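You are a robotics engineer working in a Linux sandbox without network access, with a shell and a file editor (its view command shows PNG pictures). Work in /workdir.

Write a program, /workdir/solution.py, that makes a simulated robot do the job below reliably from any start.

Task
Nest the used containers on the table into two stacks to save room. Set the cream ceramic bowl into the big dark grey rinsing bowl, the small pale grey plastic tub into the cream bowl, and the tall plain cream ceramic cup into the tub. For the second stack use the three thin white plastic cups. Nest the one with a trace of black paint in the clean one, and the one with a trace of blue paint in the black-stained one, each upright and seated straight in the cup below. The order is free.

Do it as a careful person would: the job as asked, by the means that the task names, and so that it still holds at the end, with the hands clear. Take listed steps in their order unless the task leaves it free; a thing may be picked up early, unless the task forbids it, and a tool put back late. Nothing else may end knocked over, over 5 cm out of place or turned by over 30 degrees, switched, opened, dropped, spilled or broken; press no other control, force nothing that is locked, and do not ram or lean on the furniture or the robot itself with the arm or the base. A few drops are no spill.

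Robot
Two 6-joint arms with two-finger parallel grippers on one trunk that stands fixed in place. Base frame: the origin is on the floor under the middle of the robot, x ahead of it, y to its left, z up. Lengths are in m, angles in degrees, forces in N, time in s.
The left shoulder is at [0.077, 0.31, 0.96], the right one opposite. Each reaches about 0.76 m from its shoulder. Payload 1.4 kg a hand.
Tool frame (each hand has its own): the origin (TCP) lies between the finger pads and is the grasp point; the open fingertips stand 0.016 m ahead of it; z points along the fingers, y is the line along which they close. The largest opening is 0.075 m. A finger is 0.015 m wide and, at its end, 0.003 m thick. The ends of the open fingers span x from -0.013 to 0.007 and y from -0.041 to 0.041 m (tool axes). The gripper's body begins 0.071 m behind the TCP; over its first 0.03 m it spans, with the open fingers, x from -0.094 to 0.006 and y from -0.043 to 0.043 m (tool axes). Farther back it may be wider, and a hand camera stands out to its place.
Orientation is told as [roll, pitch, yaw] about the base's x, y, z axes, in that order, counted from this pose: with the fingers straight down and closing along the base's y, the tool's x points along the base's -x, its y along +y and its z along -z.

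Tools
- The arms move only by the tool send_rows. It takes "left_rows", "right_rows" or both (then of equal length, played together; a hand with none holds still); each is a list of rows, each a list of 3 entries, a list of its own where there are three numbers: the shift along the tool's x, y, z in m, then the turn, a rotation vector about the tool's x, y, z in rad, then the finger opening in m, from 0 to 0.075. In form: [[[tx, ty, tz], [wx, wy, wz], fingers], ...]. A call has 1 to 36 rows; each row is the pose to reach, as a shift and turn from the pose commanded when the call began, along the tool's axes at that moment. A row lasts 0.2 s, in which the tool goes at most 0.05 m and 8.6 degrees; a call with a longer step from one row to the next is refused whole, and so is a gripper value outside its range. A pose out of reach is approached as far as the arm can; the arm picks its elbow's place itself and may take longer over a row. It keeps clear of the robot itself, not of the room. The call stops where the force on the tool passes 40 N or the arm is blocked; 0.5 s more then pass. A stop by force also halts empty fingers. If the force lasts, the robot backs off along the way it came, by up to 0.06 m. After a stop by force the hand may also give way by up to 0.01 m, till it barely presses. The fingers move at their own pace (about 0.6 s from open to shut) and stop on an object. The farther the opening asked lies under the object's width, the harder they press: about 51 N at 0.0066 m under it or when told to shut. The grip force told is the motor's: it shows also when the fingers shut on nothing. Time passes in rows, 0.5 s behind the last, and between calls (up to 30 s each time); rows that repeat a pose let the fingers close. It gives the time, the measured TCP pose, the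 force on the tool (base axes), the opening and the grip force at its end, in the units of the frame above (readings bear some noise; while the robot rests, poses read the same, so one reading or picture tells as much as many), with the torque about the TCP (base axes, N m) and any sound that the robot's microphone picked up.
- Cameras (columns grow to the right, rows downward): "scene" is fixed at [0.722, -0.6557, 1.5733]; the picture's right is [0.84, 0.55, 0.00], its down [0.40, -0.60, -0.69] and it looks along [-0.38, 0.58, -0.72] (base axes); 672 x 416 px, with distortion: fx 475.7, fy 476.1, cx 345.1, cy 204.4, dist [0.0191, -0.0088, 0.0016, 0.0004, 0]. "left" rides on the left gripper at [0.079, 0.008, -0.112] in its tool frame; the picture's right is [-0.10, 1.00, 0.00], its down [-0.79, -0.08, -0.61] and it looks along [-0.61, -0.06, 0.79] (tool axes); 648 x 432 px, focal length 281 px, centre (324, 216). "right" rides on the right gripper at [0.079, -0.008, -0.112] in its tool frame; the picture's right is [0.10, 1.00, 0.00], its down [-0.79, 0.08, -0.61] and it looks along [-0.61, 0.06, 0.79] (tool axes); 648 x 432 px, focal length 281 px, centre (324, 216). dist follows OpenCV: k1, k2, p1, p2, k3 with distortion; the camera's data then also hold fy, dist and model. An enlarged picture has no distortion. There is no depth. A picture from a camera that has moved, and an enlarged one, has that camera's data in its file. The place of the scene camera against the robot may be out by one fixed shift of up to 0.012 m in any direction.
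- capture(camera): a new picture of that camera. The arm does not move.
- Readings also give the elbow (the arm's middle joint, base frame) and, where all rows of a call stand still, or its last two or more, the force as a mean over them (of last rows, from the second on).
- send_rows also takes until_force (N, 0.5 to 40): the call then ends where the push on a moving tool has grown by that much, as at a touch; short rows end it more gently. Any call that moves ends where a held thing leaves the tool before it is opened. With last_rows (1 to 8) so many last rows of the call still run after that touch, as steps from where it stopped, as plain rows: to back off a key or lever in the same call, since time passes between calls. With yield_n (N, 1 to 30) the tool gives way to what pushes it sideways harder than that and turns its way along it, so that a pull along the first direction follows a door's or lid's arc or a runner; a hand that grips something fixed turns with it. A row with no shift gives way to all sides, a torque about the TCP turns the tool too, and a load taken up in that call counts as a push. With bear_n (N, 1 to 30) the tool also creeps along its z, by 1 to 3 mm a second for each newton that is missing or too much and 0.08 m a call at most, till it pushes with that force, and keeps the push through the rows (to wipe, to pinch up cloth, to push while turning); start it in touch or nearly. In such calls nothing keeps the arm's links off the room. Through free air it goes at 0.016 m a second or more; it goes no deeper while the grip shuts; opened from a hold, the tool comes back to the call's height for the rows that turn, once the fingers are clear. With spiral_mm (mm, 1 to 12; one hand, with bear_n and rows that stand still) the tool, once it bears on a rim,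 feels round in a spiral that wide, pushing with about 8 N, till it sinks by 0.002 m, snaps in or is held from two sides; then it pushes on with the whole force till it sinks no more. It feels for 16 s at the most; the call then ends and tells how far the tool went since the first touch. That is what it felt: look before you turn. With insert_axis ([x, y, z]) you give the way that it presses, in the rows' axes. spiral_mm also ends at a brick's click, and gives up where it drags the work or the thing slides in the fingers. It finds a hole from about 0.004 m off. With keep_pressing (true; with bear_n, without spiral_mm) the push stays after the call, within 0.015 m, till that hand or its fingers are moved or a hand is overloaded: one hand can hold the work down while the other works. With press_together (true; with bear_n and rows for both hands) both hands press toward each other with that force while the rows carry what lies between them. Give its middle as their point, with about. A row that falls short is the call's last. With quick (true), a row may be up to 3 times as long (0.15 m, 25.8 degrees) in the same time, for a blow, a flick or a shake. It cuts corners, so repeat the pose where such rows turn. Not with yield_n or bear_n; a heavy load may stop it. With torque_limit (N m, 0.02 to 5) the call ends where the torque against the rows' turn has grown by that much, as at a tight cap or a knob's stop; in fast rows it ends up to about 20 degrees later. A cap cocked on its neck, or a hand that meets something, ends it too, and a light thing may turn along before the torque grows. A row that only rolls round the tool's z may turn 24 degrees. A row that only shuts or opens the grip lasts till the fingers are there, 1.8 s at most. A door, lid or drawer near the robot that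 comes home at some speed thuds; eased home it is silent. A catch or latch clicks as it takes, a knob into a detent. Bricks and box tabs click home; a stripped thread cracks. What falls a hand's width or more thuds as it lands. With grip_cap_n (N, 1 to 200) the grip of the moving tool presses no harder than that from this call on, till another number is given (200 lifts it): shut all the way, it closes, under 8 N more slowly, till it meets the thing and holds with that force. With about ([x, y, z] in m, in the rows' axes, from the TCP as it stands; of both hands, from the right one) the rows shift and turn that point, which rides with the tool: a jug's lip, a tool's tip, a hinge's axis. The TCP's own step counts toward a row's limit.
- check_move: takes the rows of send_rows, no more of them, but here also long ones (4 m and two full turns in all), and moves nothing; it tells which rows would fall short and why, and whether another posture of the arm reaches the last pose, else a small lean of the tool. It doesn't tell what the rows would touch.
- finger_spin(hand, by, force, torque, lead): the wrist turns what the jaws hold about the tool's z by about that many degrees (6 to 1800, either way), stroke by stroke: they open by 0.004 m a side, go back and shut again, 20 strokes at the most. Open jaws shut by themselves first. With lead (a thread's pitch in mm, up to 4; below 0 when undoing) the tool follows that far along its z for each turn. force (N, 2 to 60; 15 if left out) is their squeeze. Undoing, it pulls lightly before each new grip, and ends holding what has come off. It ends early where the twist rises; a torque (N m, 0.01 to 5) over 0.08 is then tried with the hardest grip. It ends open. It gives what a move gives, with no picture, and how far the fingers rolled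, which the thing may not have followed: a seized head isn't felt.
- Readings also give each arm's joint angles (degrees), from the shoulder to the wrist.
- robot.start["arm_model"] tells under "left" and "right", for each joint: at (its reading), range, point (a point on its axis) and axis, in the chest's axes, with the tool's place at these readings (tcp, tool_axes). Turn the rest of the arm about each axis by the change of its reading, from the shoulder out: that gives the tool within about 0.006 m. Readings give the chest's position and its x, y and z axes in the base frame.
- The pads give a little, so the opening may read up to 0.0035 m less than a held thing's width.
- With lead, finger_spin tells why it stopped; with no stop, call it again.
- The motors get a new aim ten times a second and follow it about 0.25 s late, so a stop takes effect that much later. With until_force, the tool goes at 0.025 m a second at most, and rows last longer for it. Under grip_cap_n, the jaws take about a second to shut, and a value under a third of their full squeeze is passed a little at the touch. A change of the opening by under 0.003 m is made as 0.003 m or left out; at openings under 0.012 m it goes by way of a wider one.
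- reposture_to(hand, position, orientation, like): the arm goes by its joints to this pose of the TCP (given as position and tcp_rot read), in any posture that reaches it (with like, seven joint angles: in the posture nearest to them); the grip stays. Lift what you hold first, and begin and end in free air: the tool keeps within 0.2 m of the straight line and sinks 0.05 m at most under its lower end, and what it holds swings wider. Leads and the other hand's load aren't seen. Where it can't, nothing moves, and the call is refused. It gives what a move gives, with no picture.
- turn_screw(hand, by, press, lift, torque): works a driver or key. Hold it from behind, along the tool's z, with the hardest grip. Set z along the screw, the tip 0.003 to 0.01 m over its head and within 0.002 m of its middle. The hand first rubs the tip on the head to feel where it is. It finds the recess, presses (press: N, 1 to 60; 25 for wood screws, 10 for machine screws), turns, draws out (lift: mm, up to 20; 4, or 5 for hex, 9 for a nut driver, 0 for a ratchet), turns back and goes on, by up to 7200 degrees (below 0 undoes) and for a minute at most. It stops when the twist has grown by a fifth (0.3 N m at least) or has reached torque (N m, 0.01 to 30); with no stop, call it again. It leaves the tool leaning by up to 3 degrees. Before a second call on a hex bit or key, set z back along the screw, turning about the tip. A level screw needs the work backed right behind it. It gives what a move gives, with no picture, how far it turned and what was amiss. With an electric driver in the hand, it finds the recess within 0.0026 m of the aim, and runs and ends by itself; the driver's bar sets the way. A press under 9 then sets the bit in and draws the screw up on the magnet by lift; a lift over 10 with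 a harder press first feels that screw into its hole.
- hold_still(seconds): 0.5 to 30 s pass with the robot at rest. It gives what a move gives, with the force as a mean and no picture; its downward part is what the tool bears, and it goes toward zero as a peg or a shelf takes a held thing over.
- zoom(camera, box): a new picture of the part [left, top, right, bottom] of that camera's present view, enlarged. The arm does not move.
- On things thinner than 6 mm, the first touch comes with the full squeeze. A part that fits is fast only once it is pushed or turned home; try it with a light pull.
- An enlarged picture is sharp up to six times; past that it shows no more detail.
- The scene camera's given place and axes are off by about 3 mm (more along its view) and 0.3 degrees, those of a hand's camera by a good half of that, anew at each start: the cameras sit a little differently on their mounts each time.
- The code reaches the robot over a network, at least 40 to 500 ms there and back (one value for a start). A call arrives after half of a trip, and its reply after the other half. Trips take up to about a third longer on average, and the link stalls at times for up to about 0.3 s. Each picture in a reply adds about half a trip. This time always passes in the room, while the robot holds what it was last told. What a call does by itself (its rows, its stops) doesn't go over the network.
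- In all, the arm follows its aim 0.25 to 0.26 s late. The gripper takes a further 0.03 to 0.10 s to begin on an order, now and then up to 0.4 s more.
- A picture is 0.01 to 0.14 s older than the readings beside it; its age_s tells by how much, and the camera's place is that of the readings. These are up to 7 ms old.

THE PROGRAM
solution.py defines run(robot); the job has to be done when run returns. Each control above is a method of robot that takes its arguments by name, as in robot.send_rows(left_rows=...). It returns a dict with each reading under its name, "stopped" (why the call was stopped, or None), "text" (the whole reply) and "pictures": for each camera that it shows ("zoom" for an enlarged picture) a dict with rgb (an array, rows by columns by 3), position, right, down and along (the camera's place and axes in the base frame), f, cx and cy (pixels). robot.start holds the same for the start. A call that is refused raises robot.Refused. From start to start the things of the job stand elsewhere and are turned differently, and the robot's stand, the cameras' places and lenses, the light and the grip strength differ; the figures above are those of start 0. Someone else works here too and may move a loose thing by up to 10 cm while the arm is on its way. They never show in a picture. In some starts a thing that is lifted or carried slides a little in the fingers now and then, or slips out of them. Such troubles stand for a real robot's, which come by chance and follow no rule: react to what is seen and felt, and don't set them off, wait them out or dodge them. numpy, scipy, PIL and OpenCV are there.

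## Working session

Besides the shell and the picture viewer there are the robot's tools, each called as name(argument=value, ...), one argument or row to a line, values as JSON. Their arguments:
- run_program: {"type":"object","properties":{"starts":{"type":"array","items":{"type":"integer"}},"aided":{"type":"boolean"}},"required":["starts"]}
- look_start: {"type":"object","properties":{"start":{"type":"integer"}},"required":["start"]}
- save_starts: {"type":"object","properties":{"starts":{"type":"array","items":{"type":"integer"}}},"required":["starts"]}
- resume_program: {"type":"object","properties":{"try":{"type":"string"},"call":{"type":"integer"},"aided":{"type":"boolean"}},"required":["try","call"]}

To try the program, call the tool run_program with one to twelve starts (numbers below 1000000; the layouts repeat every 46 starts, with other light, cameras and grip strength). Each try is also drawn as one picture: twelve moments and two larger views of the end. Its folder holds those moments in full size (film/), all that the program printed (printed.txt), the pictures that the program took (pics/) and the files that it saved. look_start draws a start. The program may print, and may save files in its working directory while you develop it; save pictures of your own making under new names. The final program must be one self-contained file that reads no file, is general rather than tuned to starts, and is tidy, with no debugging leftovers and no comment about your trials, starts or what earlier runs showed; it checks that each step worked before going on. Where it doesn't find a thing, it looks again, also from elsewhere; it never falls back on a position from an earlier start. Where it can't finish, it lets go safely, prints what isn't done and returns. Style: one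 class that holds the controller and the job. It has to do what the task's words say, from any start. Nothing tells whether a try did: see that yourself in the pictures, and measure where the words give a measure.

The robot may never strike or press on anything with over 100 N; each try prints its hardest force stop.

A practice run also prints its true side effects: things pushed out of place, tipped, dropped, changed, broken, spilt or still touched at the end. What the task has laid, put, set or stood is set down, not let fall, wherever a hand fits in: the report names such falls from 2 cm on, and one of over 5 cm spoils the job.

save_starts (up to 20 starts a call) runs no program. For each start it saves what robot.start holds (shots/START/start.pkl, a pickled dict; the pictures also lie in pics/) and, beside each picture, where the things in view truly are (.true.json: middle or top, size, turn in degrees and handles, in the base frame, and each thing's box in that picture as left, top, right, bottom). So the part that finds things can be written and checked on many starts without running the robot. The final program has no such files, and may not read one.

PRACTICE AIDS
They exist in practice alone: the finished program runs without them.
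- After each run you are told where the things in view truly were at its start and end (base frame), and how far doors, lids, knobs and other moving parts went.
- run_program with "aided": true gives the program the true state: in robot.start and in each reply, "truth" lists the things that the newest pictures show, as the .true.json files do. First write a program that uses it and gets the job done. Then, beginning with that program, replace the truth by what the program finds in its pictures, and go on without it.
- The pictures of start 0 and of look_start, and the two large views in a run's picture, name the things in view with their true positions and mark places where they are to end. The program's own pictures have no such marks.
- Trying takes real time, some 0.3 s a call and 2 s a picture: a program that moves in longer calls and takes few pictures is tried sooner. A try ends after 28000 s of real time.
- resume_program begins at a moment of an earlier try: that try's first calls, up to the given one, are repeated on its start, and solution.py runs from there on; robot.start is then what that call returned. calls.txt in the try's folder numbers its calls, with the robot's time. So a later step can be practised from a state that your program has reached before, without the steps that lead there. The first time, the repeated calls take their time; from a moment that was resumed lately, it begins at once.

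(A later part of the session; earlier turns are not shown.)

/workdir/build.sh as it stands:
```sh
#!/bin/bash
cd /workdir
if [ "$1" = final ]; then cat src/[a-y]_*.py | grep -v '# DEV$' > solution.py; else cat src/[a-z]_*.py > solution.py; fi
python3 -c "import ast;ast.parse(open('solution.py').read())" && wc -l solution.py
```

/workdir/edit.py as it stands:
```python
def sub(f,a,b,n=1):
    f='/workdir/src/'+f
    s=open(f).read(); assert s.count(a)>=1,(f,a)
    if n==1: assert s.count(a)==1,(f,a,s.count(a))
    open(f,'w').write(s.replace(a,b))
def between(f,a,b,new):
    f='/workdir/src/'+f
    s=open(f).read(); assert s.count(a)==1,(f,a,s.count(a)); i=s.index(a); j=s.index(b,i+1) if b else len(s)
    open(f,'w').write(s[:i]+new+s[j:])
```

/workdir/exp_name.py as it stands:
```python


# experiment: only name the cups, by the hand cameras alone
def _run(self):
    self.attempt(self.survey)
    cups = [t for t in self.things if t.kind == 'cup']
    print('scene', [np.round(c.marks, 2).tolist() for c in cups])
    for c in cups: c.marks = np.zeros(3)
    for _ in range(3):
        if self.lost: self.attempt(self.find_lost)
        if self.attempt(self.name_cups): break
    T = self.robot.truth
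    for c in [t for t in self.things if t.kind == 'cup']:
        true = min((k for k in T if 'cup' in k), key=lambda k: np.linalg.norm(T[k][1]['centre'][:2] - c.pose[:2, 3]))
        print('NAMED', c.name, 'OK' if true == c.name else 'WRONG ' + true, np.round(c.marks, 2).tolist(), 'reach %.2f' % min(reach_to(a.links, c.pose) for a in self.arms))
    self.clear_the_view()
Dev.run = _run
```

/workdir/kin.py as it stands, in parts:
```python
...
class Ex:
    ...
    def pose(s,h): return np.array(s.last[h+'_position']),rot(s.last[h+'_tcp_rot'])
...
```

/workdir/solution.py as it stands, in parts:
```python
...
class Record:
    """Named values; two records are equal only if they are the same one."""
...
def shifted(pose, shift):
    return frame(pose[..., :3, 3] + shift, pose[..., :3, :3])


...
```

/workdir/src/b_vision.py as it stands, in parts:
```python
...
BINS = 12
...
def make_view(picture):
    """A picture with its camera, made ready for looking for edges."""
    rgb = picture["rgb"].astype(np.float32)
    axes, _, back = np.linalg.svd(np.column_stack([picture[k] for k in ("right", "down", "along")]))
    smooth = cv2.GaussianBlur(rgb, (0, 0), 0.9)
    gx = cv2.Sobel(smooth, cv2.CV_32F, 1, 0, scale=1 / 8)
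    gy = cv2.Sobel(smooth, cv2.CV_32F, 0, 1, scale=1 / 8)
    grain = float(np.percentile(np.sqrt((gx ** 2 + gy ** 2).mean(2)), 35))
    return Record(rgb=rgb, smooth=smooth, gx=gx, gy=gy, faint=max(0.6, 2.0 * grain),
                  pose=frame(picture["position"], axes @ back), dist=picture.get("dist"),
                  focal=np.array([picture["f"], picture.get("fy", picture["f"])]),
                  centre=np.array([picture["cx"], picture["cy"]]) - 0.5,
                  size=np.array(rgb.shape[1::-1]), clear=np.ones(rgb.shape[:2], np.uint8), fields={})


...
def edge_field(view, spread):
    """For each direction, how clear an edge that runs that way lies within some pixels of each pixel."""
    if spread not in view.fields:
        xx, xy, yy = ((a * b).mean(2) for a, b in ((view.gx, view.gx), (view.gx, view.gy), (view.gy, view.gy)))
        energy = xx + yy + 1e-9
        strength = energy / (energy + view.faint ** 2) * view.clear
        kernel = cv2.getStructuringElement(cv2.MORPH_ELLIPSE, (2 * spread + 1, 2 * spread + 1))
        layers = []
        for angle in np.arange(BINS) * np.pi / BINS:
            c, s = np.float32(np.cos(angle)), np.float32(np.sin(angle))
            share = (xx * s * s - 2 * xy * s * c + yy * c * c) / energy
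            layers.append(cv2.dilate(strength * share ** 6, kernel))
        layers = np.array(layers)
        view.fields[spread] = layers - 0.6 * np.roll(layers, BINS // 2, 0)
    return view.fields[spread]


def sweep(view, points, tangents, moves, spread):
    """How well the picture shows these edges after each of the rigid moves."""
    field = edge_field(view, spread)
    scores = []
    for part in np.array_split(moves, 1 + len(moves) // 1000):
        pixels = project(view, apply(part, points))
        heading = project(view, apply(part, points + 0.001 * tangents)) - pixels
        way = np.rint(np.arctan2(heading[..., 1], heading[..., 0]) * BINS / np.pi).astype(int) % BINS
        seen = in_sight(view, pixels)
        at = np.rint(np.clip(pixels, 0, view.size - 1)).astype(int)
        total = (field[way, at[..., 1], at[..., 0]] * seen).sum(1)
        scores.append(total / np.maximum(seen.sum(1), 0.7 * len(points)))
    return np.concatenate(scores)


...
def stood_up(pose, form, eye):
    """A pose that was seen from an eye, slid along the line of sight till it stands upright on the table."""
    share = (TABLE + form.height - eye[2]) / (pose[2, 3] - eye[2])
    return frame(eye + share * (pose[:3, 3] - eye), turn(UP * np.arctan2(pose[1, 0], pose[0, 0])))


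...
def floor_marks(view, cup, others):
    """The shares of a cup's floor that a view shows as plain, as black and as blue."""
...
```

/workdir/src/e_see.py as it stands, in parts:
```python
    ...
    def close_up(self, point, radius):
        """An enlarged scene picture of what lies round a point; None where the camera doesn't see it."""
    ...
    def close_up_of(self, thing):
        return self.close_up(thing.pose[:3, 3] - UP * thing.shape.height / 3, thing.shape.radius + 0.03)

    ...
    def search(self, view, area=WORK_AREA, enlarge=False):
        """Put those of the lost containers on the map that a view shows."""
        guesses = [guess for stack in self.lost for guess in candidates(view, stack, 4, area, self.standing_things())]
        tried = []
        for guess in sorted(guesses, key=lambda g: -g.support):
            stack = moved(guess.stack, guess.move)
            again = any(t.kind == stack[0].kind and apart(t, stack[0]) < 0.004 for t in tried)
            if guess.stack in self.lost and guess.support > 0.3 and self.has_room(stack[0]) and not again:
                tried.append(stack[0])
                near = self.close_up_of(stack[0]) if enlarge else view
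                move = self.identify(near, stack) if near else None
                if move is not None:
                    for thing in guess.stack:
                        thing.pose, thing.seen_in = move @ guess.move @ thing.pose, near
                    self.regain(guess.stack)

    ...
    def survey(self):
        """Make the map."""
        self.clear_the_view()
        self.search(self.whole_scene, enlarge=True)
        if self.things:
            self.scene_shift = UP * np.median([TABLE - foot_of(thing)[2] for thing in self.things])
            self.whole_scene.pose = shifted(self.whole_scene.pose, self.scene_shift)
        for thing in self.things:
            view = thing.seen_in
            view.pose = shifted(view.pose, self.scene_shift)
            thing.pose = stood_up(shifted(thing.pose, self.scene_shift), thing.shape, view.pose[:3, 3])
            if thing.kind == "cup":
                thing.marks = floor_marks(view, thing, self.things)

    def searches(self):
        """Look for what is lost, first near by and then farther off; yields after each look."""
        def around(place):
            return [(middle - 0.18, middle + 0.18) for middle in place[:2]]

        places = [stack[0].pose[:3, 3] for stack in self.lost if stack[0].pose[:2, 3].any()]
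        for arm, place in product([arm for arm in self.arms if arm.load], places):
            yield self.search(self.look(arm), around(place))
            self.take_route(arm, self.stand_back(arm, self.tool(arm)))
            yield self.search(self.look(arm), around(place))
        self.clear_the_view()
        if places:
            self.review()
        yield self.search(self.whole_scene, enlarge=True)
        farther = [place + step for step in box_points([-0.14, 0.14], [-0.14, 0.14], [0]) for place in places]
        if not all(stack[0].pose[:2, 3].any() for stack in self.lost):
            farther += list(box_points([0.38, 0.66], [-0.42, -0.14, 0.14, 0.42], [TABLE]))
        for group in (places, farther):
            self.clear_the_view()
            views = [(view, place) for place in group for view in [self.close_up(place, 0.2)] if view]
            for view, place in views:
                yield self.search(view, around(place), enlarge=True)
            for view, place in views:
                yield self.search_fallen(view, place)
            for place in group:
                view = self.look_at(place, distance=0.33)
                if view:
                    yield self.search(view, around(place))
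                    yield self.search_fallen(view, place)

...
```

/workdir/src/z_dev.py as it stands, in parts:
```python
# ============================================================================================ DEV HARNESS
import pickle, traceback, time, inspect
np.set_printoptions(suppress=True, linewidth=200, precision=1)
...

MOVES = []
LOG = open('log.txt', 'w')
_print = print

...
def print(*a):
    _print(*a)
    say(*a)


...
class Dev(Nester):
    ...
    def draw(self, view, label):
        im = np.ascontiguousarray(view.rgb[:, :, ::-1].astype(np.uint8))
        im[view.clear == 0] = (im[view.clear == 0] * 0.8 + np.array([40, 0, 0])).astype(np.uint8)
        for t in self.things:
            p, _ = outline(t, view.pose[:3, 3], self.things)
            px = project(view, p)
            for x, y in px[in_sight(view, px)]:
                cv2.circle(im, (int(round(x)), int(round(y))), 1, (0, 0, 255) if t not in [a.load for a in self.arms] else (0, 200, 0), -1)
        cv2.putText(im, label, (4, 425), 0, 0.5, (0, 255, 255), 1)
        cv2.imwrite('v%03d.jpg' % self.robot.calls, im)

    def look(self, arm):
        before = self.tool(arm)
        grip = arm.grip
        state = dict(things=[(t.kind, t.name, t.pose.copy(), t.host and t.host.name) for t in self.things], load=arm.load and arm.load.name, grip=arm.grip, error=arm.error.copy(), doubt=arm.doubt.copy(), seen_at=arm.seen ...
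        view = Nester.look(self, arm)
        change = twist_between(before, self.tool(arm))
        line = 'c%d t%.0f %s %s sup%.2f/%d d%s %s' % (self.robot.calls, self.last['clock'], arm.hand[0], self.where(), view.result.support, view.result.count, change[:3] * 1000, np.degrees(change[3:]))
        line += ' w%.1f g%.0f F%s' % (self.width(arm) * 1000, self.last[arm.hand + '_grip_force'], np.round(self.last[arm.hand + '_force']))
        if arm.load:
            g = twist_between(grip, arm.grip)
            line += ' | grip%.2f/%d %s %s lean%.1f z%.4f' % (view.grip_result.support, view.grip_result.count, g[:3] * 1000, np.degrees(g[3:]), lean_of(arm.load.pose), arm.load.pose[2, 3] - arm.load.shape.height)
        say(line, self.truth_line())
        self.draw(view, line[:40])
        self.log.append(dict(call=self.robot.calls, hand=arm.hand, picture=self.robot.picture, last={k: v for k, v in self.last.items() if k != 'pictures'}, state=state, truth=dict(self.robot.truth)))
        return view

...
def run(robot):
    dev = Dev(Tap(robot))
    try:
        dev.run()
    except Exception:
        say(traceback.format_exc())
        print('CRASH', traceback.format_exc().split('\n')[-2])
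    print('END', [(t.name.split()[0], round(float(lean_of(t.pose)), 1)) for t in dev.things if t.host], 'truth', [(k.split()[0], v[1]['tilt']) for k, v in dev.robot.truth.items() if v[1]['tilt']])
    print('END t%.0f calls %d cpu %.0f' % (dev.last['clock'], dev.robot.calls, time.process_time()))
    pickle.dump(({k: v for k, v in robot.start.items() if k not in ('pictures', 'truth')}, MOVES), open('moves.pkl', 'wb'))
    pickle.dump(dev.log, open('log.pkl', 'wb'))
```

```bash
cd /workdir && sed -n 1,60p runs/043_start122/log.txt | cut -c1-250; sed -n 18,45p runs/043_start122/calls.txt | cut -c1-200
```

```text
SURVEY dz3.4 [('mug', '', [771.0, 136.0]), ('bowl', '', [354.0, 110.0]), ('tub', '', [487.0, 208.0]), ('cup', [0.0, 0.0, 0.0], [665.0, -247.0]), ('cup', [0.0, 0.0, 0.0], [639.0, -111.0]), ('basin', '', [545.0, 33.0]), ('cup', [0.0, 0.0, 0.0], [797.0,
c13 t45 r tie:1176 sup0.64/1096 d[ 3.1 14.3  3. ] [ 0.4 -2.4  0.9] w75.0 g0 F[-4. -3. -0.] 
c15 t51 r look_at:1162 sup0.70/277 d[0.9 1.  1.1] [ 0.2 -0.  -0. ] w75.0 g0 F[ 1. -0.  1.] 
     place cup True 0.72/159 [ 0.  -0.2 -0.2]
     place cup None 0.00/0 [0. 0. 0.]
     place cup True 0.71/118 [ 0.9  0.5 -0.7]
EFFORT black cup 15.5
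EFFORT bowl 15.5
PLAN bowl ('bowl', 'right', 20, -1, 1.41, 'carry', array([354. , 109.6]), False) cpu 0.5
c18 t64 r grasp:1527 sup0.66/538 d[ 1.2 -2.  -1.7] [ 0.  -0.   0.2] w33.3 g0 F[-0.  0.  0.] 
     place bowl True 0.67/163 [ 0.1 -0.   0. ]
c22 t70 r grasp:1530 sup0.57/306 d[ 0.3 -1.4 -1.1] [-0.  -0.2  0. ] w33.3 g0 F[ 0. -1.  1.] 
     place bowl True 0.55/148 [ 0.  0. -0.]
c25 t74 r grasp:1534 sup0.55/200 d[ 0.  -0.4 -0.3] [-0.  -0.1 -0.1] w33.3 g0 F[-3. -2.  2.] 
     place bowl True 0.53/144 [ 0.   0.1 -0. ]
        c25 grasp [ 1.2 -0.1  0.1] F [-3. -2.  2.]
c29 t111 r advance:1765 sup0.67/115 d[ 0.3 -0.  -1.4] [-0.2 -0.1  0. ] w5.0 g57 F[ 2.  0. -4.] | grip0.54/115 [-1.2 -3.9 -1.2] [ 1.5  0.9 -0.2] lean3.1 z0.7839 bowl@[351.  96.] z0.783 t2 y141
   !! call 30 stopped in row 5 (right hand): the held thing left the tool; the commanded pose is now the measured one []
Setback: the bowl slipped out of the fingers.
  at c30 t115
     place mug True 0.83/173 [-0.6  1.5  1.4]
     place tub True 0.76/173 [ 0.  -0.9 -0.9]
     place black cup True 0.80/175 [ 0.1 -0.1  0. ]
     place clean cup True 0.73/169 [-0.1 -0.2 -0.2]
     place basin False 0.15/128 [0. 0. 0.]
  regain c40 ['basin'] [583.  16. 780.] lean 0 truth [0.577, 0.007, 0.782] 0
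  regain c41 ['bowl'] [396.  62. 775.] lean 0 truth [0.39, 0.054, 0.778] 0
     place blue cup True 0.84/181 [-0.7 -0.9  0.5]
PLAN bowl ('bowl', 'right', 30, -1, 1.62, 'carry', array([395.8,  62.4]), False) cpu 0.8
c45 t142 r grasp:1527 sup0.62/869 d[-1.8 -1.5 -0.5] [ 0.3 -0.4  0.8] w34.0 g0 F[-0.  0.  2.] basin@[577.   7.] z0.750 t0 y-111 bowl@[390.  54.] z0.750 t0 y112
     place bowl True 0.64/120 [-0.4 -0.4  0.7]
c48 t146 r grasp:1530 sup0.51/739 d[ 0.2 -0.6 -0.3] [-0.  -0.  -0.4] w34.0 g0 F[-4. -4.  1.] bowl@[388. 111.] z0.750 t0 y112
     place bowl False 0.12/148 [0. 0. 0.]
     place bowl False 0.12/156 [0. 0. 0.]
Setback: the bowl is no longer where it was.
  at c49 t146
     place mug True 0.84/173 [-0.2  0.4  0.4]
     place tub True 0.77/172 [-0.1  0.4  0.4]
     place black cup True 0.81/175 [ 0. -0. -0.]
     place clean cup True 0.85/144 [ 0.  -0.1 -0.1]
     place blue cup True 0.84/181 [-0.1  0.2  0.1]
     place basin True 0.70/128 [-0.2 -0.3  0. ]
  regain c62 ['bowl'] [395. 119. 775.] lean 0 truth [0.388, 0.111, 0.778] 0
PLAN bowl ('bowl', 'right', 30, -1, 2.03, 'carry', array([394.6, 119.4]), False) cpu 0.7
c65 t174 r grasp:1527 sup0.66/502 d[-0.7 -0.5 -0.4] [-0.  -0.1  0.6] w34.0 g0 F[0. 0. 3.] 
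     place bowl True 0.67/117 [ 0.  -0.3  0.7]
c69 t180 r grasp:1530 sup0.57/305 d[ 1.4 -2.7 -1.4] [ 0.2 -0.2 -0.1] w34.0 g0 F[0. 0. 0.] 
     place bowl True 0.58/143 [-0.   0.2 -0. ]
c72 t184 r grasp:1534 sup0.53/239 d[ 0.3 -0.3 -0.7] [ 0. -0.  0.] w34.0 g0 F[ 0. -0.  3.] 
     place bowl True 0.47/147 [0.  0.1 0.1]
        c72 grasp [ 0.7 -1.6  0.5] F [ 0. -0.  3.]
c76 t191 r advance:1765 sup0.64/139 d[-1.2 -0.8 -2. ] [-0.2 -0.3  0. ] w3.9 g57 F[ 0. -0. -5.] | grip0.50/121 [-0.3 -3.8 -0.9] [ 1.3  1.5 -0.2] lean3.5 z0.7762 bowl@[390. 104.] z0.777 t3 y110
c80 t199 r look_again:1600 sup0.63/539 d[-1.5  0.8  1.7] [0.2 0.4 0.4] w3.6 g57 F[1. 1. 0.] | grip0.56/121 [-0.1 -0.5  1.5] [ 0.9 -2.6 -0.1] lean2.2 z0.8459 bowl@[582.  11.] z0.845 t4 y73
     place basin True 0.75/43 [ 2.   1.2 -0.6]
        c81 down [-1.7 -1.6 -5.1 66. ] F [-5. -2. -1.]
        c82 down [-0.7 -0.3 -3.8 66. ] F [-7. -3. -3.]
c83 t203 r look_again:1600 sup0.61/586 d[-0.3  0.1 -0.4] [ 0.  -0.1 -0. ] w3.6 g57 F[-7. -3. -3.] | grip0.55/121 [-0.1 -0.5 -1.2] [ 0.2 -0.5 -0.8] lean0.7 z0.8225 bowl@[582.  11.] z0.821 t1 y72
     place basin True 0.76/45 [-0.1  0.1 -0.1]
        c84 bias [0. 0. 0.] F [-7. -3. -3.]
        c85 down [ 0.7 -0.2  2.8 59. ] F [-6. -2. -2.]
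18 63.9 s capture
19 66.3 s send_rows
20 67.9 s send_rows
21 69.6 s send_rows
22 69.9 s capture
23 72.1 s send_rows
24 73.6 s send_rows
25 74.2 s capture
26 76.9 s send_rows
27 79.2 s send_rows
28 110.9 s send_rows
29 111.5 s capture
30 114.8 s send_rows
31 116.2 s send_rows
32 121.9 s send_rows
33 123.4 s send_rows
34 123.8 s capture
35 124.4 s zoom
36 125.2 s zoom
37 126.0 s zoom
38 126.8 s zoom
39 127.8 s zoom
40 131.8 s zoom
41 132.5 s zoom
42 133.3 s zoom
43 139.9 s send_rows
44 141.7 s send_rows
45 142.0 s capture
```

```bash
cd /workdir && (dmesg 2>/dev/null | grep -i "oom\|killed" | tail -8); sed -n 60,260p runs/043_start122/log.txt | grep -v "^     place" | cut -c1-260 | head -150
```

```text
        c85 down [ 0.7 -0.2  2.8 59. ] F [-6. -2. -2.]
c86 t207 r look_again:1600 sup0.65/563 d[ 0.1  0.1 -0. ] [ 0. -0. -0.] w3.6 g57 F[-6. -2. -2.] | grip0.54/121 [-0.1 -0.  -0.1] [ 0.1 -0.2  0.6] lean0.3 z0.8217 bowl@[583.  12.] z0.820 t1 y73
        c87 down [ 5.   1.7  5.2 53. ] F [-0.  0. -1.]
        c88 down [ 1.5  0.8 -1.2 53. ] F [-2. -0. -2.]
        c89 down [-1.9 -1.2 -1.7 44. ] F [-10.  -3.  -2.]
        c90 down [-0.4  0.8  2.7 35. ] F [ 0. -0. -0.]
        c91 down [-0.4  0.6 -1.9 26. ] F [-4. -2. -0.]
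        c92 down [-1.   0.1 -1.4 17. ] F [-7. -3. -0.]
        c93 down [1.4 1.9 3.1 8. ] F [-4. -3. -0.]
c94 t218 r place:1637 sup0.62/482 d[-1.2 -0.7 -0.5] [ 0.2 -0.6  0.2] w3.6 g57 F[-4. -3. -0.] | grip0.59/97 [-1.1  0.5  1.7] [ 0.5 -1.1  0.6] lean1.7 z0.7698 basin@[580.   7.] z0.750 t0 y-111 bowl@[584.  12.] z0.769 t1 y73
   REL bowl truth [4. 5.]
        c95 touch [4.1 6.4] F [-0.  0. -1.]
        c96 touch [1.4 5. ] F [-1. -0. -0.]
        c97 touch [3.9 1.1] F [-3. -1. -1.]
        c98 touch [-0.1  1.2] F [-1. -1.  0.]
c102 t233 r place:1641 sup0.58/851 d[-0.8  2.1  1. ] [ 0.2 -0.1 -0. ] w21.6 g0 F[6. 4. 0.] basin@[584.   8.] z0.750 t0 y-111 bowl@[585.  12.] z0.759 t3 y72
        c102 seat [ 7.  -4.  11.   2.6 72.6] F [1. 1. 0.]
PLAN tub ('tub', 'left', 40, -1, 0.79, 'carry', array([487., 207.]), False) cpu 0.5
c107 t248 l tie:1176 sup0.61/625 d[ 3.4 10.7 -2. ] [0.2 0.4 0.6] w75.0 g0 F[1. 0. 0.] 
PLAN tub ('tub', 'left', 40, -1, 0.59, 'carry', array([487., 207.]), False) cpu 0.4
c110 t254 l grasp:1527 sup0.65/736 d[-0.9 -1.7  0.2] [-0.1  0.1 -0.3] w33.5 g0 F[ 3. -3. -0.] 
c113 t258 l grasp:1530 sup0.58/549 d[1.  0.6 0.5] [-0.   0.2 -0. ] w33.5 g0 F[-4.  1. -0.] 
c116 t263 l grasp:1534 sup0.58/302 d[-0.7  0.1  0.3] [-0.2  0.3  0. ] w33.5 g0 F[-1.  0.  1.] 
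        c116 grasp [-0.3 -0.4 -0.8] F [-1.  0.  1.]
c120 t269 l advance:1765 sup0.56/451 d[ 0.5  0.3 -0.4] [ 0.   0.1 -0. ] w3.4 g57 F[ 0. -1. -2.] | grip0.60/133 [-0.3 -1.8 -2.6] [-1.2  0.6  0.4] lean1.5 z0.7846 tub@[479. 199.] z0.785 t1 y-46
c124 t277 l look_again:1600 sup0.62/393 d[-1.1  3.4 -2. ] [ 0.2 -0.4 -0.1] w3.2 g57 F[-3.  3. -1.] | grip0.64/132 [ 0.1 -0.1 -0.5] [-0.3 -2.2 -1.4] lean2.2 z0.8708 tub@[469.  20.] z0.872 t1 y-58
c127 t283 l look_again:1600 sup0.64/466 d[ 0.4 -1.9 -0.1] [ 0.1  0.2 -0.1] w3.2 g57 F[-8.  4.  0.] | grip0.65/132 [-0.1  0.2  0.1] [-0.5  0.1 -1.1] lean0.3 z0.8411 tub@[589.   9.] z0.841 t1 y-58
        c128 down [-1.9 -0.7  0.3 55. ] F [ 7. -5.  2.]
c129 t286 l look_again:1600 sup0.67/456 d[ 0.1 -0.4  0.1] [ 0.   0.1 -0. ] w3.2 g57 F[ 7. -5.  2.] | grip0.70/133 [ 0.  0. -0.] [-0.4  0.  -0.4] lean0.5 z0.8281 tub@[589.  11.] z0.828 t1 y-58
        c130 bias [3.3 1.6 0. ] F [ 7. -5.  2.]
        c131 down [-0.5  2.  -7.6 48. ] F [ 2. -2.  1.]
        c132 down [-1.7  2.2 -7.4 48. ] F [ 2. -2. -1.]
        c133 down [ 0.2  0.2  0.2 48. ] F [ 9. -4. -1.]
c134 t293 l look_again:1600 sup0.66/462 d[ 1.3  2.  -0.8] [0.1 0.1 0.2] w3.1 g57 F[ 9. -4. -1.] | grip0.69/134 [ 0.  -0.1 -0.1] [ 0.3 -0.1  0.2] lean0.2 z0.8210 tub@[588.  13.] z0.821 t1 y-58
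        c135 down [ 2.7  0.4  1.6 48. ] F [ 6. -4. -1.]
c136 t295 l look_again:1600 sup0.68/453 d[0.  0.1 0.2] [ 0.  -0.   0.1] w3.1 g57 F[ 6. -4. -1.] | grip0.69/133 [ 0.  -0.1 -0.1] [ 0.3 -0.1  0.3] lean0.5 z0.8228 tub@[589.  10.] z0.822 t0 y-58
        c137 down [ 1.1 -0.8  1.9 48. ] F [ 7. -4.  1.]
c138 t298 l look_again:1600 sup0.69/445 d[ 0.1  0.2 -0.2] [-0.  0. -0.] w3.1 g57 F[ 7. -4.  1.] | grip0.68/134 [-0.   0.1  0.1] [ 0.3 -0.1  0.5] lean0.5 z0.8228 tub@[587.   8.] z0.823 t0 y-59
        c139 down [ 0.4  0.3  2.6 44. ] F [ 6. -4.  1.]
        c140 down [ 0.2 -0.2  6.  35. ] F [ 1. -0.  1.]
        c141 down [ 1.2 -1.   5.5 35. ] F [-0.  0.  1.]
        c142 down [ 0.1  0.   0.9 26. ] F [ 2. -1.  0.]
        c143 down [ 0.5 -0.6  3.  17. ] F [-1.  2.  1.]
        c143 caught [ 0.5 -0.6 20. ] F [-1.  2.  1.]
        c144 down [ -3.3   2.2 -17.7  48. ] F [-8.  5. -2.]
        c145 down [-1.6  1.1 -4.8 48. ] F [ 4. -2.  0.]
        c146 down [ 0.4 -0.7  2.7 48. ] F [ 6. -6. -1.]
c147 t312 l look_again:1600 sup0.69/443 d[-0.2 -0.3  0. ] [ 0.  -0.   0.1] w3.1 g57 F[ 6. -6. -1.] | grip0.69/133 [-0.1 -0.1 -0.2] [-0.3 -0.  -0.4] lean0.3 z0.8239 tub@[585.   7.] z0.824 t0 y-59
        c148 down [ 0.6 -0.9  4.  44. ] F [ 4. -4. -0.]
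        c149 down [-0.2 -0.7  3.1 44. ] F [-0.  1. -1.]
        c150 down [ 3.4 -1.9 11.6 35. ] F [-3.  1.  1.]
        c151 down [-0.9 -0.5 -1.  35. ] F [ 3. -1.  2.]
        c152 down [ 0.4 -0.7  1.9 26. ] F [-1.  1.  2.]
        c153 down [ 0.1  0.  -0.4 17. ] F [-2.  1.  1.]
        c154 down [ 1.3 -0.6  1.7  8. ] F [-0.  1.  1.]
c155 t323 l place:1637 sup0.62/399 d[ 0.3 -0.9  0.8] [ 0.   0.  -0.2] w3.1 g57 F[-0.  1.  1.] | grip0.77/115 [-1.9  2.5  3. ] [ 0.5 -0.7  1.1] lean1.0 z0.7828 tub@[587.   7.] z0.783 t0 y-59
   REL tub truth [ 2. -5.]
        c156 touch [3.8 5.8] F [ 2. -2.  2.]
        c157 touch [3.1 2.6] F [ 2. -1.  2.]
        c158 touch [0.4 2.2] F [ 2. -2.  2.]
c162 t335 l place:1641 sup0.56/836 d[-0.3  0.4 -1.1] [ 0.1 -0.1  0.2] w21.1 g0 F[ 3. -2. -0.] tub@[586.   9.] z0.774 t3 y-58 basin@[584.   7.] z0.750 t0 y-111 bowl@[586.  12.] z0.759 t4 y72
        c162 seat [ 4.8 -2.3 14.7  4.  75.6] F [ 3. -2. -0.]
PLAN mug ('mug', 'left', 65, 1, 4.21, 'carry', array([770.1, 138. ]), False) cpu 0.5
c166 t342 l grasp:1527 sup0.72/139 d[-0.3 -2.7  1.7] [-0.3  0.1 -0.2] w42.1 g0 F[ 1. -0.  2.] 
c168 t348 l grasp:1530 sup0.76/68 d[-0.1 -0.7 -1.8] [0.1 0.1 0. ] w42.1 g0 F[-13.   3.   1.] 
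c172 t354 l grasp:1534 sup0.70/64 d[0.1 0.1 1.5] [-0.2  0.1 -0. ] w42.1 g0 F[-0.  0.  2.] 
        c172 grasp [-1.6  0.5  0.7] F [-0.  0.  2.]
c177 t363 l advance:1765 sup0.00/0 d[ 0.  0. -0.] [ 0. -0.  0.] w9.9 g57 F[-1.  0. -4.] | grip0.69/53 [-0.6  0.8  1.4] [-1.2 -2.3  0.6] lean2.1 z0.7791 mug@[759. 134.] z0.775 t2 y151
c182 t376 l look_again:1600 sup0.70/291 d[ 0.2  2.  -0.1] [0.1 0.1 0. ] w9.0 g57 F[ 0.  1. -4.] | grip0.74/55 [ 0.7 -0.7  2.8] [-0.4 -5.4 -0.2] lean4.8 z0.8525 mug@[520. 102.] z0.853 t5 y137
c186 t383 l look_again:1600 sup0.74/208 d[-0.7  1.4  0.6] [ 0.1  0.2 -0.2] w9.0 g56 F[-6.  4. -2.] | grip0.73/55 [-0.1 -0.2  0.5] [-0.2  0.5  0. ] lean0.9 z0.8645 mug@[589.   8.] z0.864 t0 y136
        c188 down [ 2.3 -0.5  2.  70.5] F [ 2. -0.  1.]
c189 t387 l look_again:1600 sup0.67/251 d[ 0.2 -0.  -0.4] [-0.   0.2  0.1] w8.8 g57 F[ 2. -0.  1.] | grip0.72/55 [ 0.   0.1 -0.2] [ 0.  -0.2 -0.1] lean0.2 z0.8478 mug@[589.   5.] z0.848 t1 y137
        c191 bias [-0.2  1.   0. ] F [ 2. -0.  1.]
        c192 down [ 1.   0.  -0.4 63.5] F [ 3. -2.  1.]
c193 t391 l look_again:1600 sup0.65/271 d[ 0.2 -0.1 -0.2] [-0.   0.1  0. ] w8.8 g57 F[ 3. -2.  1.] | grip0.71/55 [-0.  0. -0.] [ 0.1 -0.1  0.1] lean0.3 z0.8380 mug@[588.   4.] z0.838 t1 y137
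        c194 down [ 0.  -1.3 -0.4 53. ] F [ 1.  0. -0.]
        c195 down [ 0.5 -1.2  0.7 44. ] F [ 1. -0.  0.]
        c196 down [ 0.5 -0.2 -1.4 35. ] F [ 6. -3. -1.]
        c197 down [ 1.2  0.9  1.2 26. ] F [ 2. -2. -1.]
        c198 down [ 1.4 -0.6  3.7 17. ] F [-6.  3.  0.]
        c199 down [ 1.7 -0.4  3.5 17. ] F [-7.  4.  1.]
        c200 down [ 7.8 -4.8 11.4  8. ] F [-4.  3.  2.]
        c201 down [ 7.4 -4.9 10.7  8. ] F [-5.  2.  2.]
        c201 caught [ 7.4 -4.9 18.7] F [-5.  2.  2.]
        c202 down [-19.1   9.8 -46.9  63.5] F [-0. -0. -6.]
        c203 down [-7.2  3.3 -4.2 63.5] F [ 6. -2. -4.]
        c204 down [-0.6  0.3  1.9 63.5] F [-1. -0. -4.]
c205 t411 l look_again:1600 sup0.68/265 d[0.  0.9 0.5] [ 0.3 -0.1 -0.2] w8.8 g57 F[-1. -0. -4.] | grip0.71/55 [-0.  -0.1  0.1] [-0.5 -0.1 -0.3] lean0.5 z0.8421 mug@[586.   5.] z0.841 t1 y136 tub@[575.  12.] z0.774 t12 y-72 basin@[581.   7.] z0.750 t0 y-110 bow
        c206 down [ 7.6 -2.6 18.6 53. ] F [-3.  2. -0.]
        c207 down [ 1.3 -0.5  2.1 53. ] F [-4.  2. -0.]
        c207 caught [ 1.3 -0.5 55.1] F [-4.  2. -0.]
        c208 down [ -4.7   1.5 -12.1  63.5] F [-6.  3. -3.]
        c209 down [-1.6  0.2 -6.7 63.5] F [-3.  1. -5.]
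        c210 down [-0.  -0.9 -2.6 63.5] F [ 4. -3. -3.]
c211 t420 l look_again:1600 sup0.68/272 d[-0.4 -0.5 -0.2] [ 0. -0.  0.] w8.8 g57 F[ 4. -3. -3.] | grip0.72/55 [0.1 0.  0.1] [-0.1  0.  -0.1] lean0.2 z0.8370 mug@[587.   3.] z0.836 t1 y137
        c212 down [ 2.3 -1.9  7.  53. ] F [ 5. -3. -1.]
        c213 down [ 0.6 -0.3  1.5 53. ] F [ 8. -5. -3.]
        c214 down [ 2.9 -0.9 11.1 44. ] F [ 0. -0. -0.]
        c215 down [ 0.3 -0.4  1.5 44. ] F [-0.  1. -1.]
        c216 down [ 1.  -0.3  1.2 35. ] F [ 0. -1.  1.]
        c217 down [ 0.4  0.2  0.5 26. ] F [ 0.  0. -0.]
        c218 down [ 1.7 -0.5  4.6 17. ] F [-5.  3.  2.]
        c219 down [ 2.2 -1.3  4.6 17. ] F [-3.  1.  1.]
        c219 caught [ 2.2 -1.3 21.6] F [-3.  1.  1.]
        c220 down [ -9.3   4.9 -31.2  63.5] F [-0.  0. -6.]
        c221 down [-1.9  1.4 -1.6 63.5] F [-0.  0. -6.]
c222 t437 l look_again:1600 sup0.69/273 d[-0.7 -0.3 -0.3] [-0.1  0.1 -0.1] w8.8 g58 F[-0.  0. -6.] | grip0.75/55 [-0.2 -0.  -0.2] [ 0.3 -0.5  0.2] lean0.1 z0.8390 mug@[585.   5.] z0.838 t1 y137 tub@[579.   9.] z0.773 t9 y-76 basin@[583.   6.] z0.750 t0 y-110 b
Setback: the mug catches on the tub.
  at c222 t437
c227 t445 l look_again:1600 sup0.70/276 d[ 1.6 -0.4  1.4] [-0.3  0.  -0.3] w8.8 g57 F[ 2. -2. -1.] | grip0.69/55 [ 0.2  0.2 -0.3] [ 0.2 -0.1 -0.1] lean1.2 z0.8692 mug@[519. 100.] z0.869 t2 y136
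c230 t450 l look_again:1600 sup0.74/214 d[ 0.1  2.  -0.2] [0.1 0.1 0.2] w8.8 g57 F[ 1. -0.  1.] | grip0.73/55 [-0. -0. -0.] [-0.3 -0.1 -0.2] lean0.1 z0.8654 mug@[586.   7.] z0.865 t0 y136
        c232 down [ 0.5 -0.4  0.9 70.5] F [-0.  0. -0.]
c233 t453 l look_again:1600 sup0.70/248 d[-0.4  0.7  1.6] [ 0.3 -0.  -0. ] w8.8 g57 F[-0.  0. -0.] | grip0.73/55 [-0.  -0.1  0.3] [-0.5  0.2 -0.2] lean0.6 z0.8512 mug@[586.   5.] z0.849 t0 y136
        c234 bias [0. 0. 0.] F [-0.  0. -0.]
        c235 down [ 1.2 -1.5  0.1 63.5] F [ 4. -2.  0.]
c236 t457 l look_again:1600 sup0.69/262 d[-0.3  0.1  0.3] [ 0.1 -0.   0.1] w8.8 g58 F[ 4. -2.  0.] | grip0.69/56 [-1.  -0.1 -0.5] [0.2 0.4 0.4] lean0.4 z0.8426 mug@[586.   3.] z0.839 t1 y136
        c237 down [-1.1  0.4 -0.8 53. ] F [ 0. -0. -0.]
        c238 down [ 1.3 -0.8  0.2 44. ] F [ 0. -1.  1.]
        c239 down [-0.2 -0.2 -1.2 35. ] F [-8.  3. -1.]
        c240 down [ 1.1 -1.2  2.  26. ] F [1. 1. 0.]
        c241 down [ 1.8  0.2  4.3 17. ] F [ 3. -1.  2.]
        c242 down [ 2.8 -1.1  3.2 17. ] F [-0.  0.  2.]
        c243 down [-0.7 -2.3 -3.1  8. ] F [-5.  4. -0.]
c244 t469 l place:1637 sup0.52/386 d[-0.9  3.7  0.5] [-0.   0.2 -0. ] w8.8 g57 F[-5.  4. -0.] | grip0.69/33 [ 0.1 -0.2  0. ] [-0.   0.   0.1] lean0.1 z0.7836 mug@[586.   3.] z0.781 t2 y135 tub@[587.   2.] z0.773 t5 y-71 basin@[589.   1.] z0.750 t0 y-108 bowl@[
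   REL mug truth [-1.  1.]
        c245 touch [0.3 5.1] F [ 1. -0.  1.]
        c246 touch [0.8 4.3] F [-2.  1.  1.]
        c247 touch [0.5 3.8] F [-2.  0.  2.]
c251 t480 l place:1641 sup0.51/491 d[-2.  -4.  -0.7] [-0.3 -0.5 -0.1] w34.9 g0 F[ 6. -3.  0.] mug@[588.   1.] z0.776 t7 y137 tub@[585.   1.] z0.773 t7 y-70 bowl@[589.   2.] z0.757 t2 y73
        c251 seat [-7.3 -2.6  3.5  7.6 69.6] F [ 6. -3.  0.]
PLAN black cup ('black cup', 'right', 40, -1, 0.66, 'carry', array([ 664.9, -247. ]), False) cpu 0.4
c256 t495 r grasp:1527 sup0.63/436 d[-0.5 -1.6  2.6] [ 0.1  0.1 -0.1] w33.6 g0 F[-3.  1.  1.] 
c260 t501 r grasp:1530 sup0.65/400 d[ 0.6 -2.5 -1.5] [ 0.2 -0.2 -0.1] w33.6 g0 F[ 0. -0.  2.] 
c264 t507 r grasp:1534 sup0.60/326 d[-0.1 -0.3 -0. ] [ 0.2 -0.1 -0.1] w33.6 g0 F[-7. -0.  0.] 
        c264 grasp [ 2.6 -0.4  1.7] F [-7. -0.  0.]
c268 t514 r advance:1765 sup0.70/141 d[-1.   0.2 -0.4] [0.1 0.3 0.1] w4.2 g57 F[12.  0. -1.] | grip0.72/122 [-0.1 -0.7 -0.9] [-1.2 -0.4  1.4] lean2.1 z0.7885 black@[ 659. -255.] z0.789 t2 y129
c272 t520 r look_again:1600 sup0.50/316 d[-1.2 -2.3  3.4] [-0.2 -0.5  0.7] w4.2 g57 F[ 6. -1.  1.] | grip0.78/123 [-0.  -0.1  0. ] [0.1 0.  0.1] lean0.6 z0.8366 black@[ 533. -185.] z0.836 t0 y134
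c276 t528 r look_again:1600 sup0.47/392 d[-1.4  0.7  0.6] [-0.6  0.4 -0.3] w4.2 g57 F[-1.  0.  2.] | grip0.74/123 [-0.1  0.1  0.5] [ 0.2 -0.1  0.3] lean0.4 z0.8369 black@[ 634. -119.] z0.836 t0 y133
        c277 down [ 1.   0.4  0.8 38.7] F [6. 2. 1.]
c278 t531 r look_again:1600 sup0.46/370 d[-0.5  0.4 -0.5] [ 0.1  0.  -0.1] w4.2 g57 F[6. 2. 1.] | grip0.76/122 [ 0.2 -0.3 -0.3] [0.1 0.  0.1] lean0.2 z0.8192 black@[ 634. -119.] z0.819 t0 y133
        c279 bias [ 0.6  1.  -0. ] F [6. 2. 1.]
        c280 down [-0.9  2.2 -1.6 31.7] F [0. 0. 1.]
        c281 down [-0.7 -0.1 -6.5 31.7] F [2. 2. 2.]
        c282 down [-3.2 -0.5 -7.2 31.7] F [-2. -1. -0.]
c283 t538 r look_again:1600 sup0.47/369 d[-0.8  0.4 -0.6] [ 0.2 -0.1  0.1] w4.2 g57 F[-2. -1. -0.] | grip0.71/122 [-0.   0.1 -0.1] [-0.2  0.2 -0.5] lean0.7 z0.8051 black@[ 630. -120.] z0.804 t0 y134
        c284 down [-1.3  0.2 -4.  31.7] F [-4. -1. -2.]
        c285 down [ 0.6  0.5  0.1 31.7] F [-4. -1. -1.]
c286 t542 r look_again:1600 sup0.47/370 d[-0.4  0.3 -0. ] [-0.   0.1  0.1] w4.2 g57 F[-4. -1. -1.] | grip0.76/122 [ 0.1 -0.1  0.2] [ 0.2 -0.3  0.4] lean0.2 z0.8132 black@[ 634. -120.] z0.812 t0 y134
        c287 down [ 0.4  0.9  0.3 31.7] F [-0. -0. -1.]
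c288 t545 r look_again:1600 sup0.46/363 d[ 0.4 -0.5  0.1] [ 0.1  0.1 -0. ] w4.2 g57 F[-0. -0. -1.] | grip0.73/122 [ 0.1  0.1 -0.3] [-0.1  0.2 -0.6] lean0.3 z0.8136 black@[ 634. -121.] z0.812 t0 y134
```

```bash
cd /workdir && python3 - <<'EOF'
from edit import *
sub('z_dev.py',"import pickle, traceback, time, inspect","import pickle, traceback, time, inspect, resource")
sub('z_dev.py',"""    print('END t%.0f calls %d cpu %.0f' % (dev.last['clock'], dev.robot.calls, time.process_time()))
""","""    print('END t%.0f calls %d cpu %.0f MB %.0f' % (dev.last['clock'], dev.robot.calls, time.process_time(), resource.getrusage(0).ru_maxrss / 1000))
""")
sub('z_dev.py',"""        self.log.append(dict(""","""        if KEEP: self.log.append(dict(""")
sub('z_dev.py',"""MOVES = []
""","""MOVES = []
KEEP = False
""")
EOF
./build.sh && cat exp_name.py >> solution.py; rm -rf runs/00* runs/01* runs/02*/pics runs/02*/log.pkl; du -sh runs
```

```text
1993 solution.py
3.7G	runs
```

run_program(
  starts=[209,214],
  aided=true,
)

```text
start 209: the program ran to its end; ended at 56 s after 41 calls; force stops 0; side effects: none; picture: runs/044_start209/film.png
truly, at the start (base frame, m): blank bowl middle [0.409, 0.37, 0.778], turned -109.0 degrees; grey rinsing bowl middle [0.463, 0.114, 0.782], turned -10.0 degrees; shard tub middle [0.58, 0.3, 0.78], turned -90.0 degrees; blank cup middle [0.7, -0.072, 0.795], turned 115.0 degrees; black paint cup middle [0.337, -0.239, 0.778], turned -6.0 degrees; mixing cup middle [0.463, -0.056, 0.778], turned 32.0 degrees; blue paint cup middle [0.52, -0.291, 0.778], turned 9.0 degrees; kitchen scale tare button middle [0.668, 0.269, 0.769], slid to -0.0 (shut 0.0, open 0.002)
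truly, at the end (base frame, m): blank bowl middle [0.409, 0.37, 0.778], turned -109.0 degrees; grey rinsing bowl middle [0.463, 0.114, 0.782], turned -10.0 degrees; shard tub middle [0.58, 0.3, 0.78], turned -90.0 degrees; blank cup middle [0.7, -0.072, 0.795], turned 115.0 degrees; black paint cup middle [0.337, -0.239, 0.778], turned -6.0 degrees; mixing cup middle [0.463, -0.056, 0.778], turned 32.0 degrees; blue paint cup middle [0.52, -0.291, 0.778], turned 9.0 degrees; blank tile middle [0.45, -0.55, 0.754], turned -90.0 degrees; blank tile middle [0.45, -0.68, 0.754], turned -90.0 degrees
truly, parts that move: kitchen scale tare button slides from 0 (shut) to 2 (open) mm: -0 at the start, -0 to -0 on the way, -0 at the end; lilac turntable turns from 0 (shut) to 360 (open) degrees: -0 at the start, -0 to -0 on the way, -0 at the end
scene [[0.64, 0.0, 0.0], [0.0, 0.62, 0.0]]
  regain c32 ['cup'] [ 526. -291.  776.] lean 0 truth [0, 0, 0] 0
NAMED clean cup OK [0.92, 0.0, 0.0] reach 0.48
NAMED black cup OK [0.02, 0.49, 0.0] reach 0.29
NAMED blue cup OK [0.37, 0.0, 0.45] reach 0.47
END [] truth []
END t56 calls 41 cpu 17 MB 709

start 214: the program ran to its end; ended at 89 s after 57 calls; force stops 0; side effects: none; picture: runs/044_start214/film.png
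truly, at the start (base frame, m): blank bowl middle [0.347, 0.098, 0.778], turned 144.0 degrees; grey rinsing bowl middle [0.539, 0.021, 0.782], turned -135.0 degrees; shard tub middle [0.481, 0.198, 0.78], turned -45.0 degrees; blank cup middle [0.764, 0.129, 0.795], turned 153.0 degrees; black paint cup middle [0.658, -0.255, 0.778], turned 129.0 degrees; mixing cup middle [0.632, -0.12, 0.778], turned -136.0 degrees; blue paint cup middle [0.79, -0.165, 0.778], turned -134.0 degrees; kitchen scale tare button middle [0.565, 0.238, 0.769], slid to -0.0 (shut 0.0, open 0.002); rubber stamp middle [0.346, 0.46, 0.789], turned -45.0 degrees; kitchen scale middle [0.58, 0.339, 0.759], turned -41.0 degrees; wooden stirring stick middle [0.629, 0.219, 0.754], turned 45.0 degrees
truly, at the end (base frame, m): blank bowl middle [0.347, 0.098, 0.778], turned 144.0 degrees; grey rinsing bowl middle [0.539, 0.021, 0.782], turned -135.0 degrees; shard tub middle [0.481, 0.198, 0.78], turned -45.0 degrees; blank cup middle [0.764, 0.129, 0.795], turned 153.0 degrees; black paint cup middle [0.658, -0.255, 0.778], turned 129.0 degrees; mixing cup middle [0.632, -0.12, 0.778], turned -136.0 degrees; blue paint cup middle [0.79, -0.165, 0.778], turned -134.0 degrees; rubber stamp middle [0.346, 0.46, 0.789], turned -45.0 degrees; order ticket middle [0.431, 0.544, 0.751], its own corners [[0.356, 0.528, 0.75], [0.423, 0.468, 0.75], [0.507, 0.561, 0.75], [0.44, 0.621, 0.75]], 100% lying open
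truly, parts that move: kitchen scale tare button slides from 0 (shut) to 2 (open) mm: -0 at the start, -0 to -0 on the way, -0 at the end; lilac turntable turns from 0 (shut) to 360 (open) degrees: -0 at the start, -0 to -0 on the way, -0 at the end
scene [[0.53, 0.0, 0.0], [0.0, 0.6, 0.0]]
  regain c46 ['cup'] [ 804. -160.  773.] lean 0 truth [0, 0, 0] 0
NAMED clean cup OK [0.84, 0.0, 0.0] reach 0.60
NAMED black cup OK [0.03, 0.76, 0.0] reach 0.61
NAMED blue cup OK [0.0, 0.0, 0.46] reach 0.75
END [] truth []
END t88 calls 57 cpu 21 MB 748
```

```bash
cd /workdir && cat > /tmp/e3.py <<'EOF'
from edit import *
sub('b_vision.py','''    rgb = picture["rgb"].astype(np.float32)
''','''    rgb = picture["rgb"]
''')
sub('b_vision.py','cv2.GaussianBlur(rgb, (0, 0), 0.9)','cv2.GaussianBlur(rgb.astype(np.float32), (0, 0), 0.9)')
sub('b_vision.py','''    return Record(rgb=rgb, smooth=smooth,''','''    return Record(smooth=smooth,''')
sub('b_vision.py','''"""For each direction, how clear an edge that runs that way lies within some pixels of each pixel."""''',
 '''"""For each direction, how clear (0 to 255) an edge that runs that way lies within some pixels of each pixel."""''')
sub('b_vision.py','''            layers.append(cv2.dilate(strength * share ** 6, kernel))
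        layers = np.array(layers)
        view.fields[spread] = layers - 0.6 * np.roll(layers, BINS // 2, 0)
''','''            layers.append(cv2.dilate(cv2.convertScaleAbs(strength * np.square(share * share * share), alpha=255), kernel))
        view.fields[spread] = np.array(layers)
''')
sub('b_vision.py','''            share = (xx * s * s - 2 * xy * s * c + yy * c * c) / energy
            layers.append(cv2.dilate(cv2.convertScaleAbs(strength * np.square(share * share * share), alpha=255), kernel))
''','''            share = (xx * s * s - 2 * xy * s * c + yy * c * c) / energy
            layers.append(cv2.dilate(cv2.convertScaleAbs(strength * share ** 6, alpha=255), kernel))
''')
sub('b_vision.py','1 + len(moves) // 1000)','1 + len(moves) * len(points) // 100000)')
sub('b_vision.py','''        at = np.rint(np.clip(pixels, 0, view.size - 1)).astype(int)
        total = (field[way, at[..., 1], at[..., 0]] * seen).sum(1)
''','''        x, y = np.moveaxis(np.rint(np.clip(pixels, 0, view.size - 1)).astype(int), -1, 0)
        total = ((field[way, y, x] - 0.6 * field[way - BINS // 2, y, x]) * seen).sum(1) / 255
''')
sub('e_see.py','''thing.pose, thing.seen_in = move @ guess.move @ thing.pose, near''','''thing.pose = move @ guess.move @ thing.pose''')
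sub('e_see.py','''            view = thing.seen_in
            view.pose = shifted(view.pose, self.scene_shift)
            thing.pose = stood_up(shifted(thing.pose, self.scene_shift), thing.shape, view.pose[:3, 3])
            if thing.kind == "cup":
                thing.marks = floor_marks(view, thing, self.things)
''','''            thing.pose = stood_up(shifted(thing.pose, self.scene_shift), thing.shape, self.whole_scene.pose[:3, 3])
        for thing in self.things:
            view = self.close_up_of(thing) if thing.kind == "cup" else None
            if view:
                thing.marks = floor_marks(view, thing, self.things)
''')
sub('e_see.py','''            views = [(view, place) for place in group for view in [self.close_up(place, 0.2)] if view]
            for view, place in views:
                yield self.search(view, around(place), enlarge=True)
            for view, place in views:
''','''            views = []
            for place in group:
                view = self.close_up(place, 0.2)
                if view:
                    yield self.search(view, around(place), enlarge=True)
                    view.fields.clear()
                    views.append((view, place))
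            for view, place in views:
''')
sub('z_dev.py','view.rgb[:, :, ::-1]','view.smooth[:, :, ::-1]')
EOF
python3 - <<'EOF'
import sys; sys.path.insert(0,'/workdir')
exec(open('/tmp/e3.py').read())
EOF
sed -i 's/view.rgb\[/view.smooth[/' dev.py; grep -n "\.rgb\|seen_in" src/*.py; ./build.sh && cat exp_name.py >> solution.py; python3 -c "
import resource,cv2,numpy,scipy.linalg,scipy.ndimage,scipy.spatial.transform; print(resource.getrusage(0).ru_maxrss/1000)"
```

```text
1996 solution.py
80.156
```

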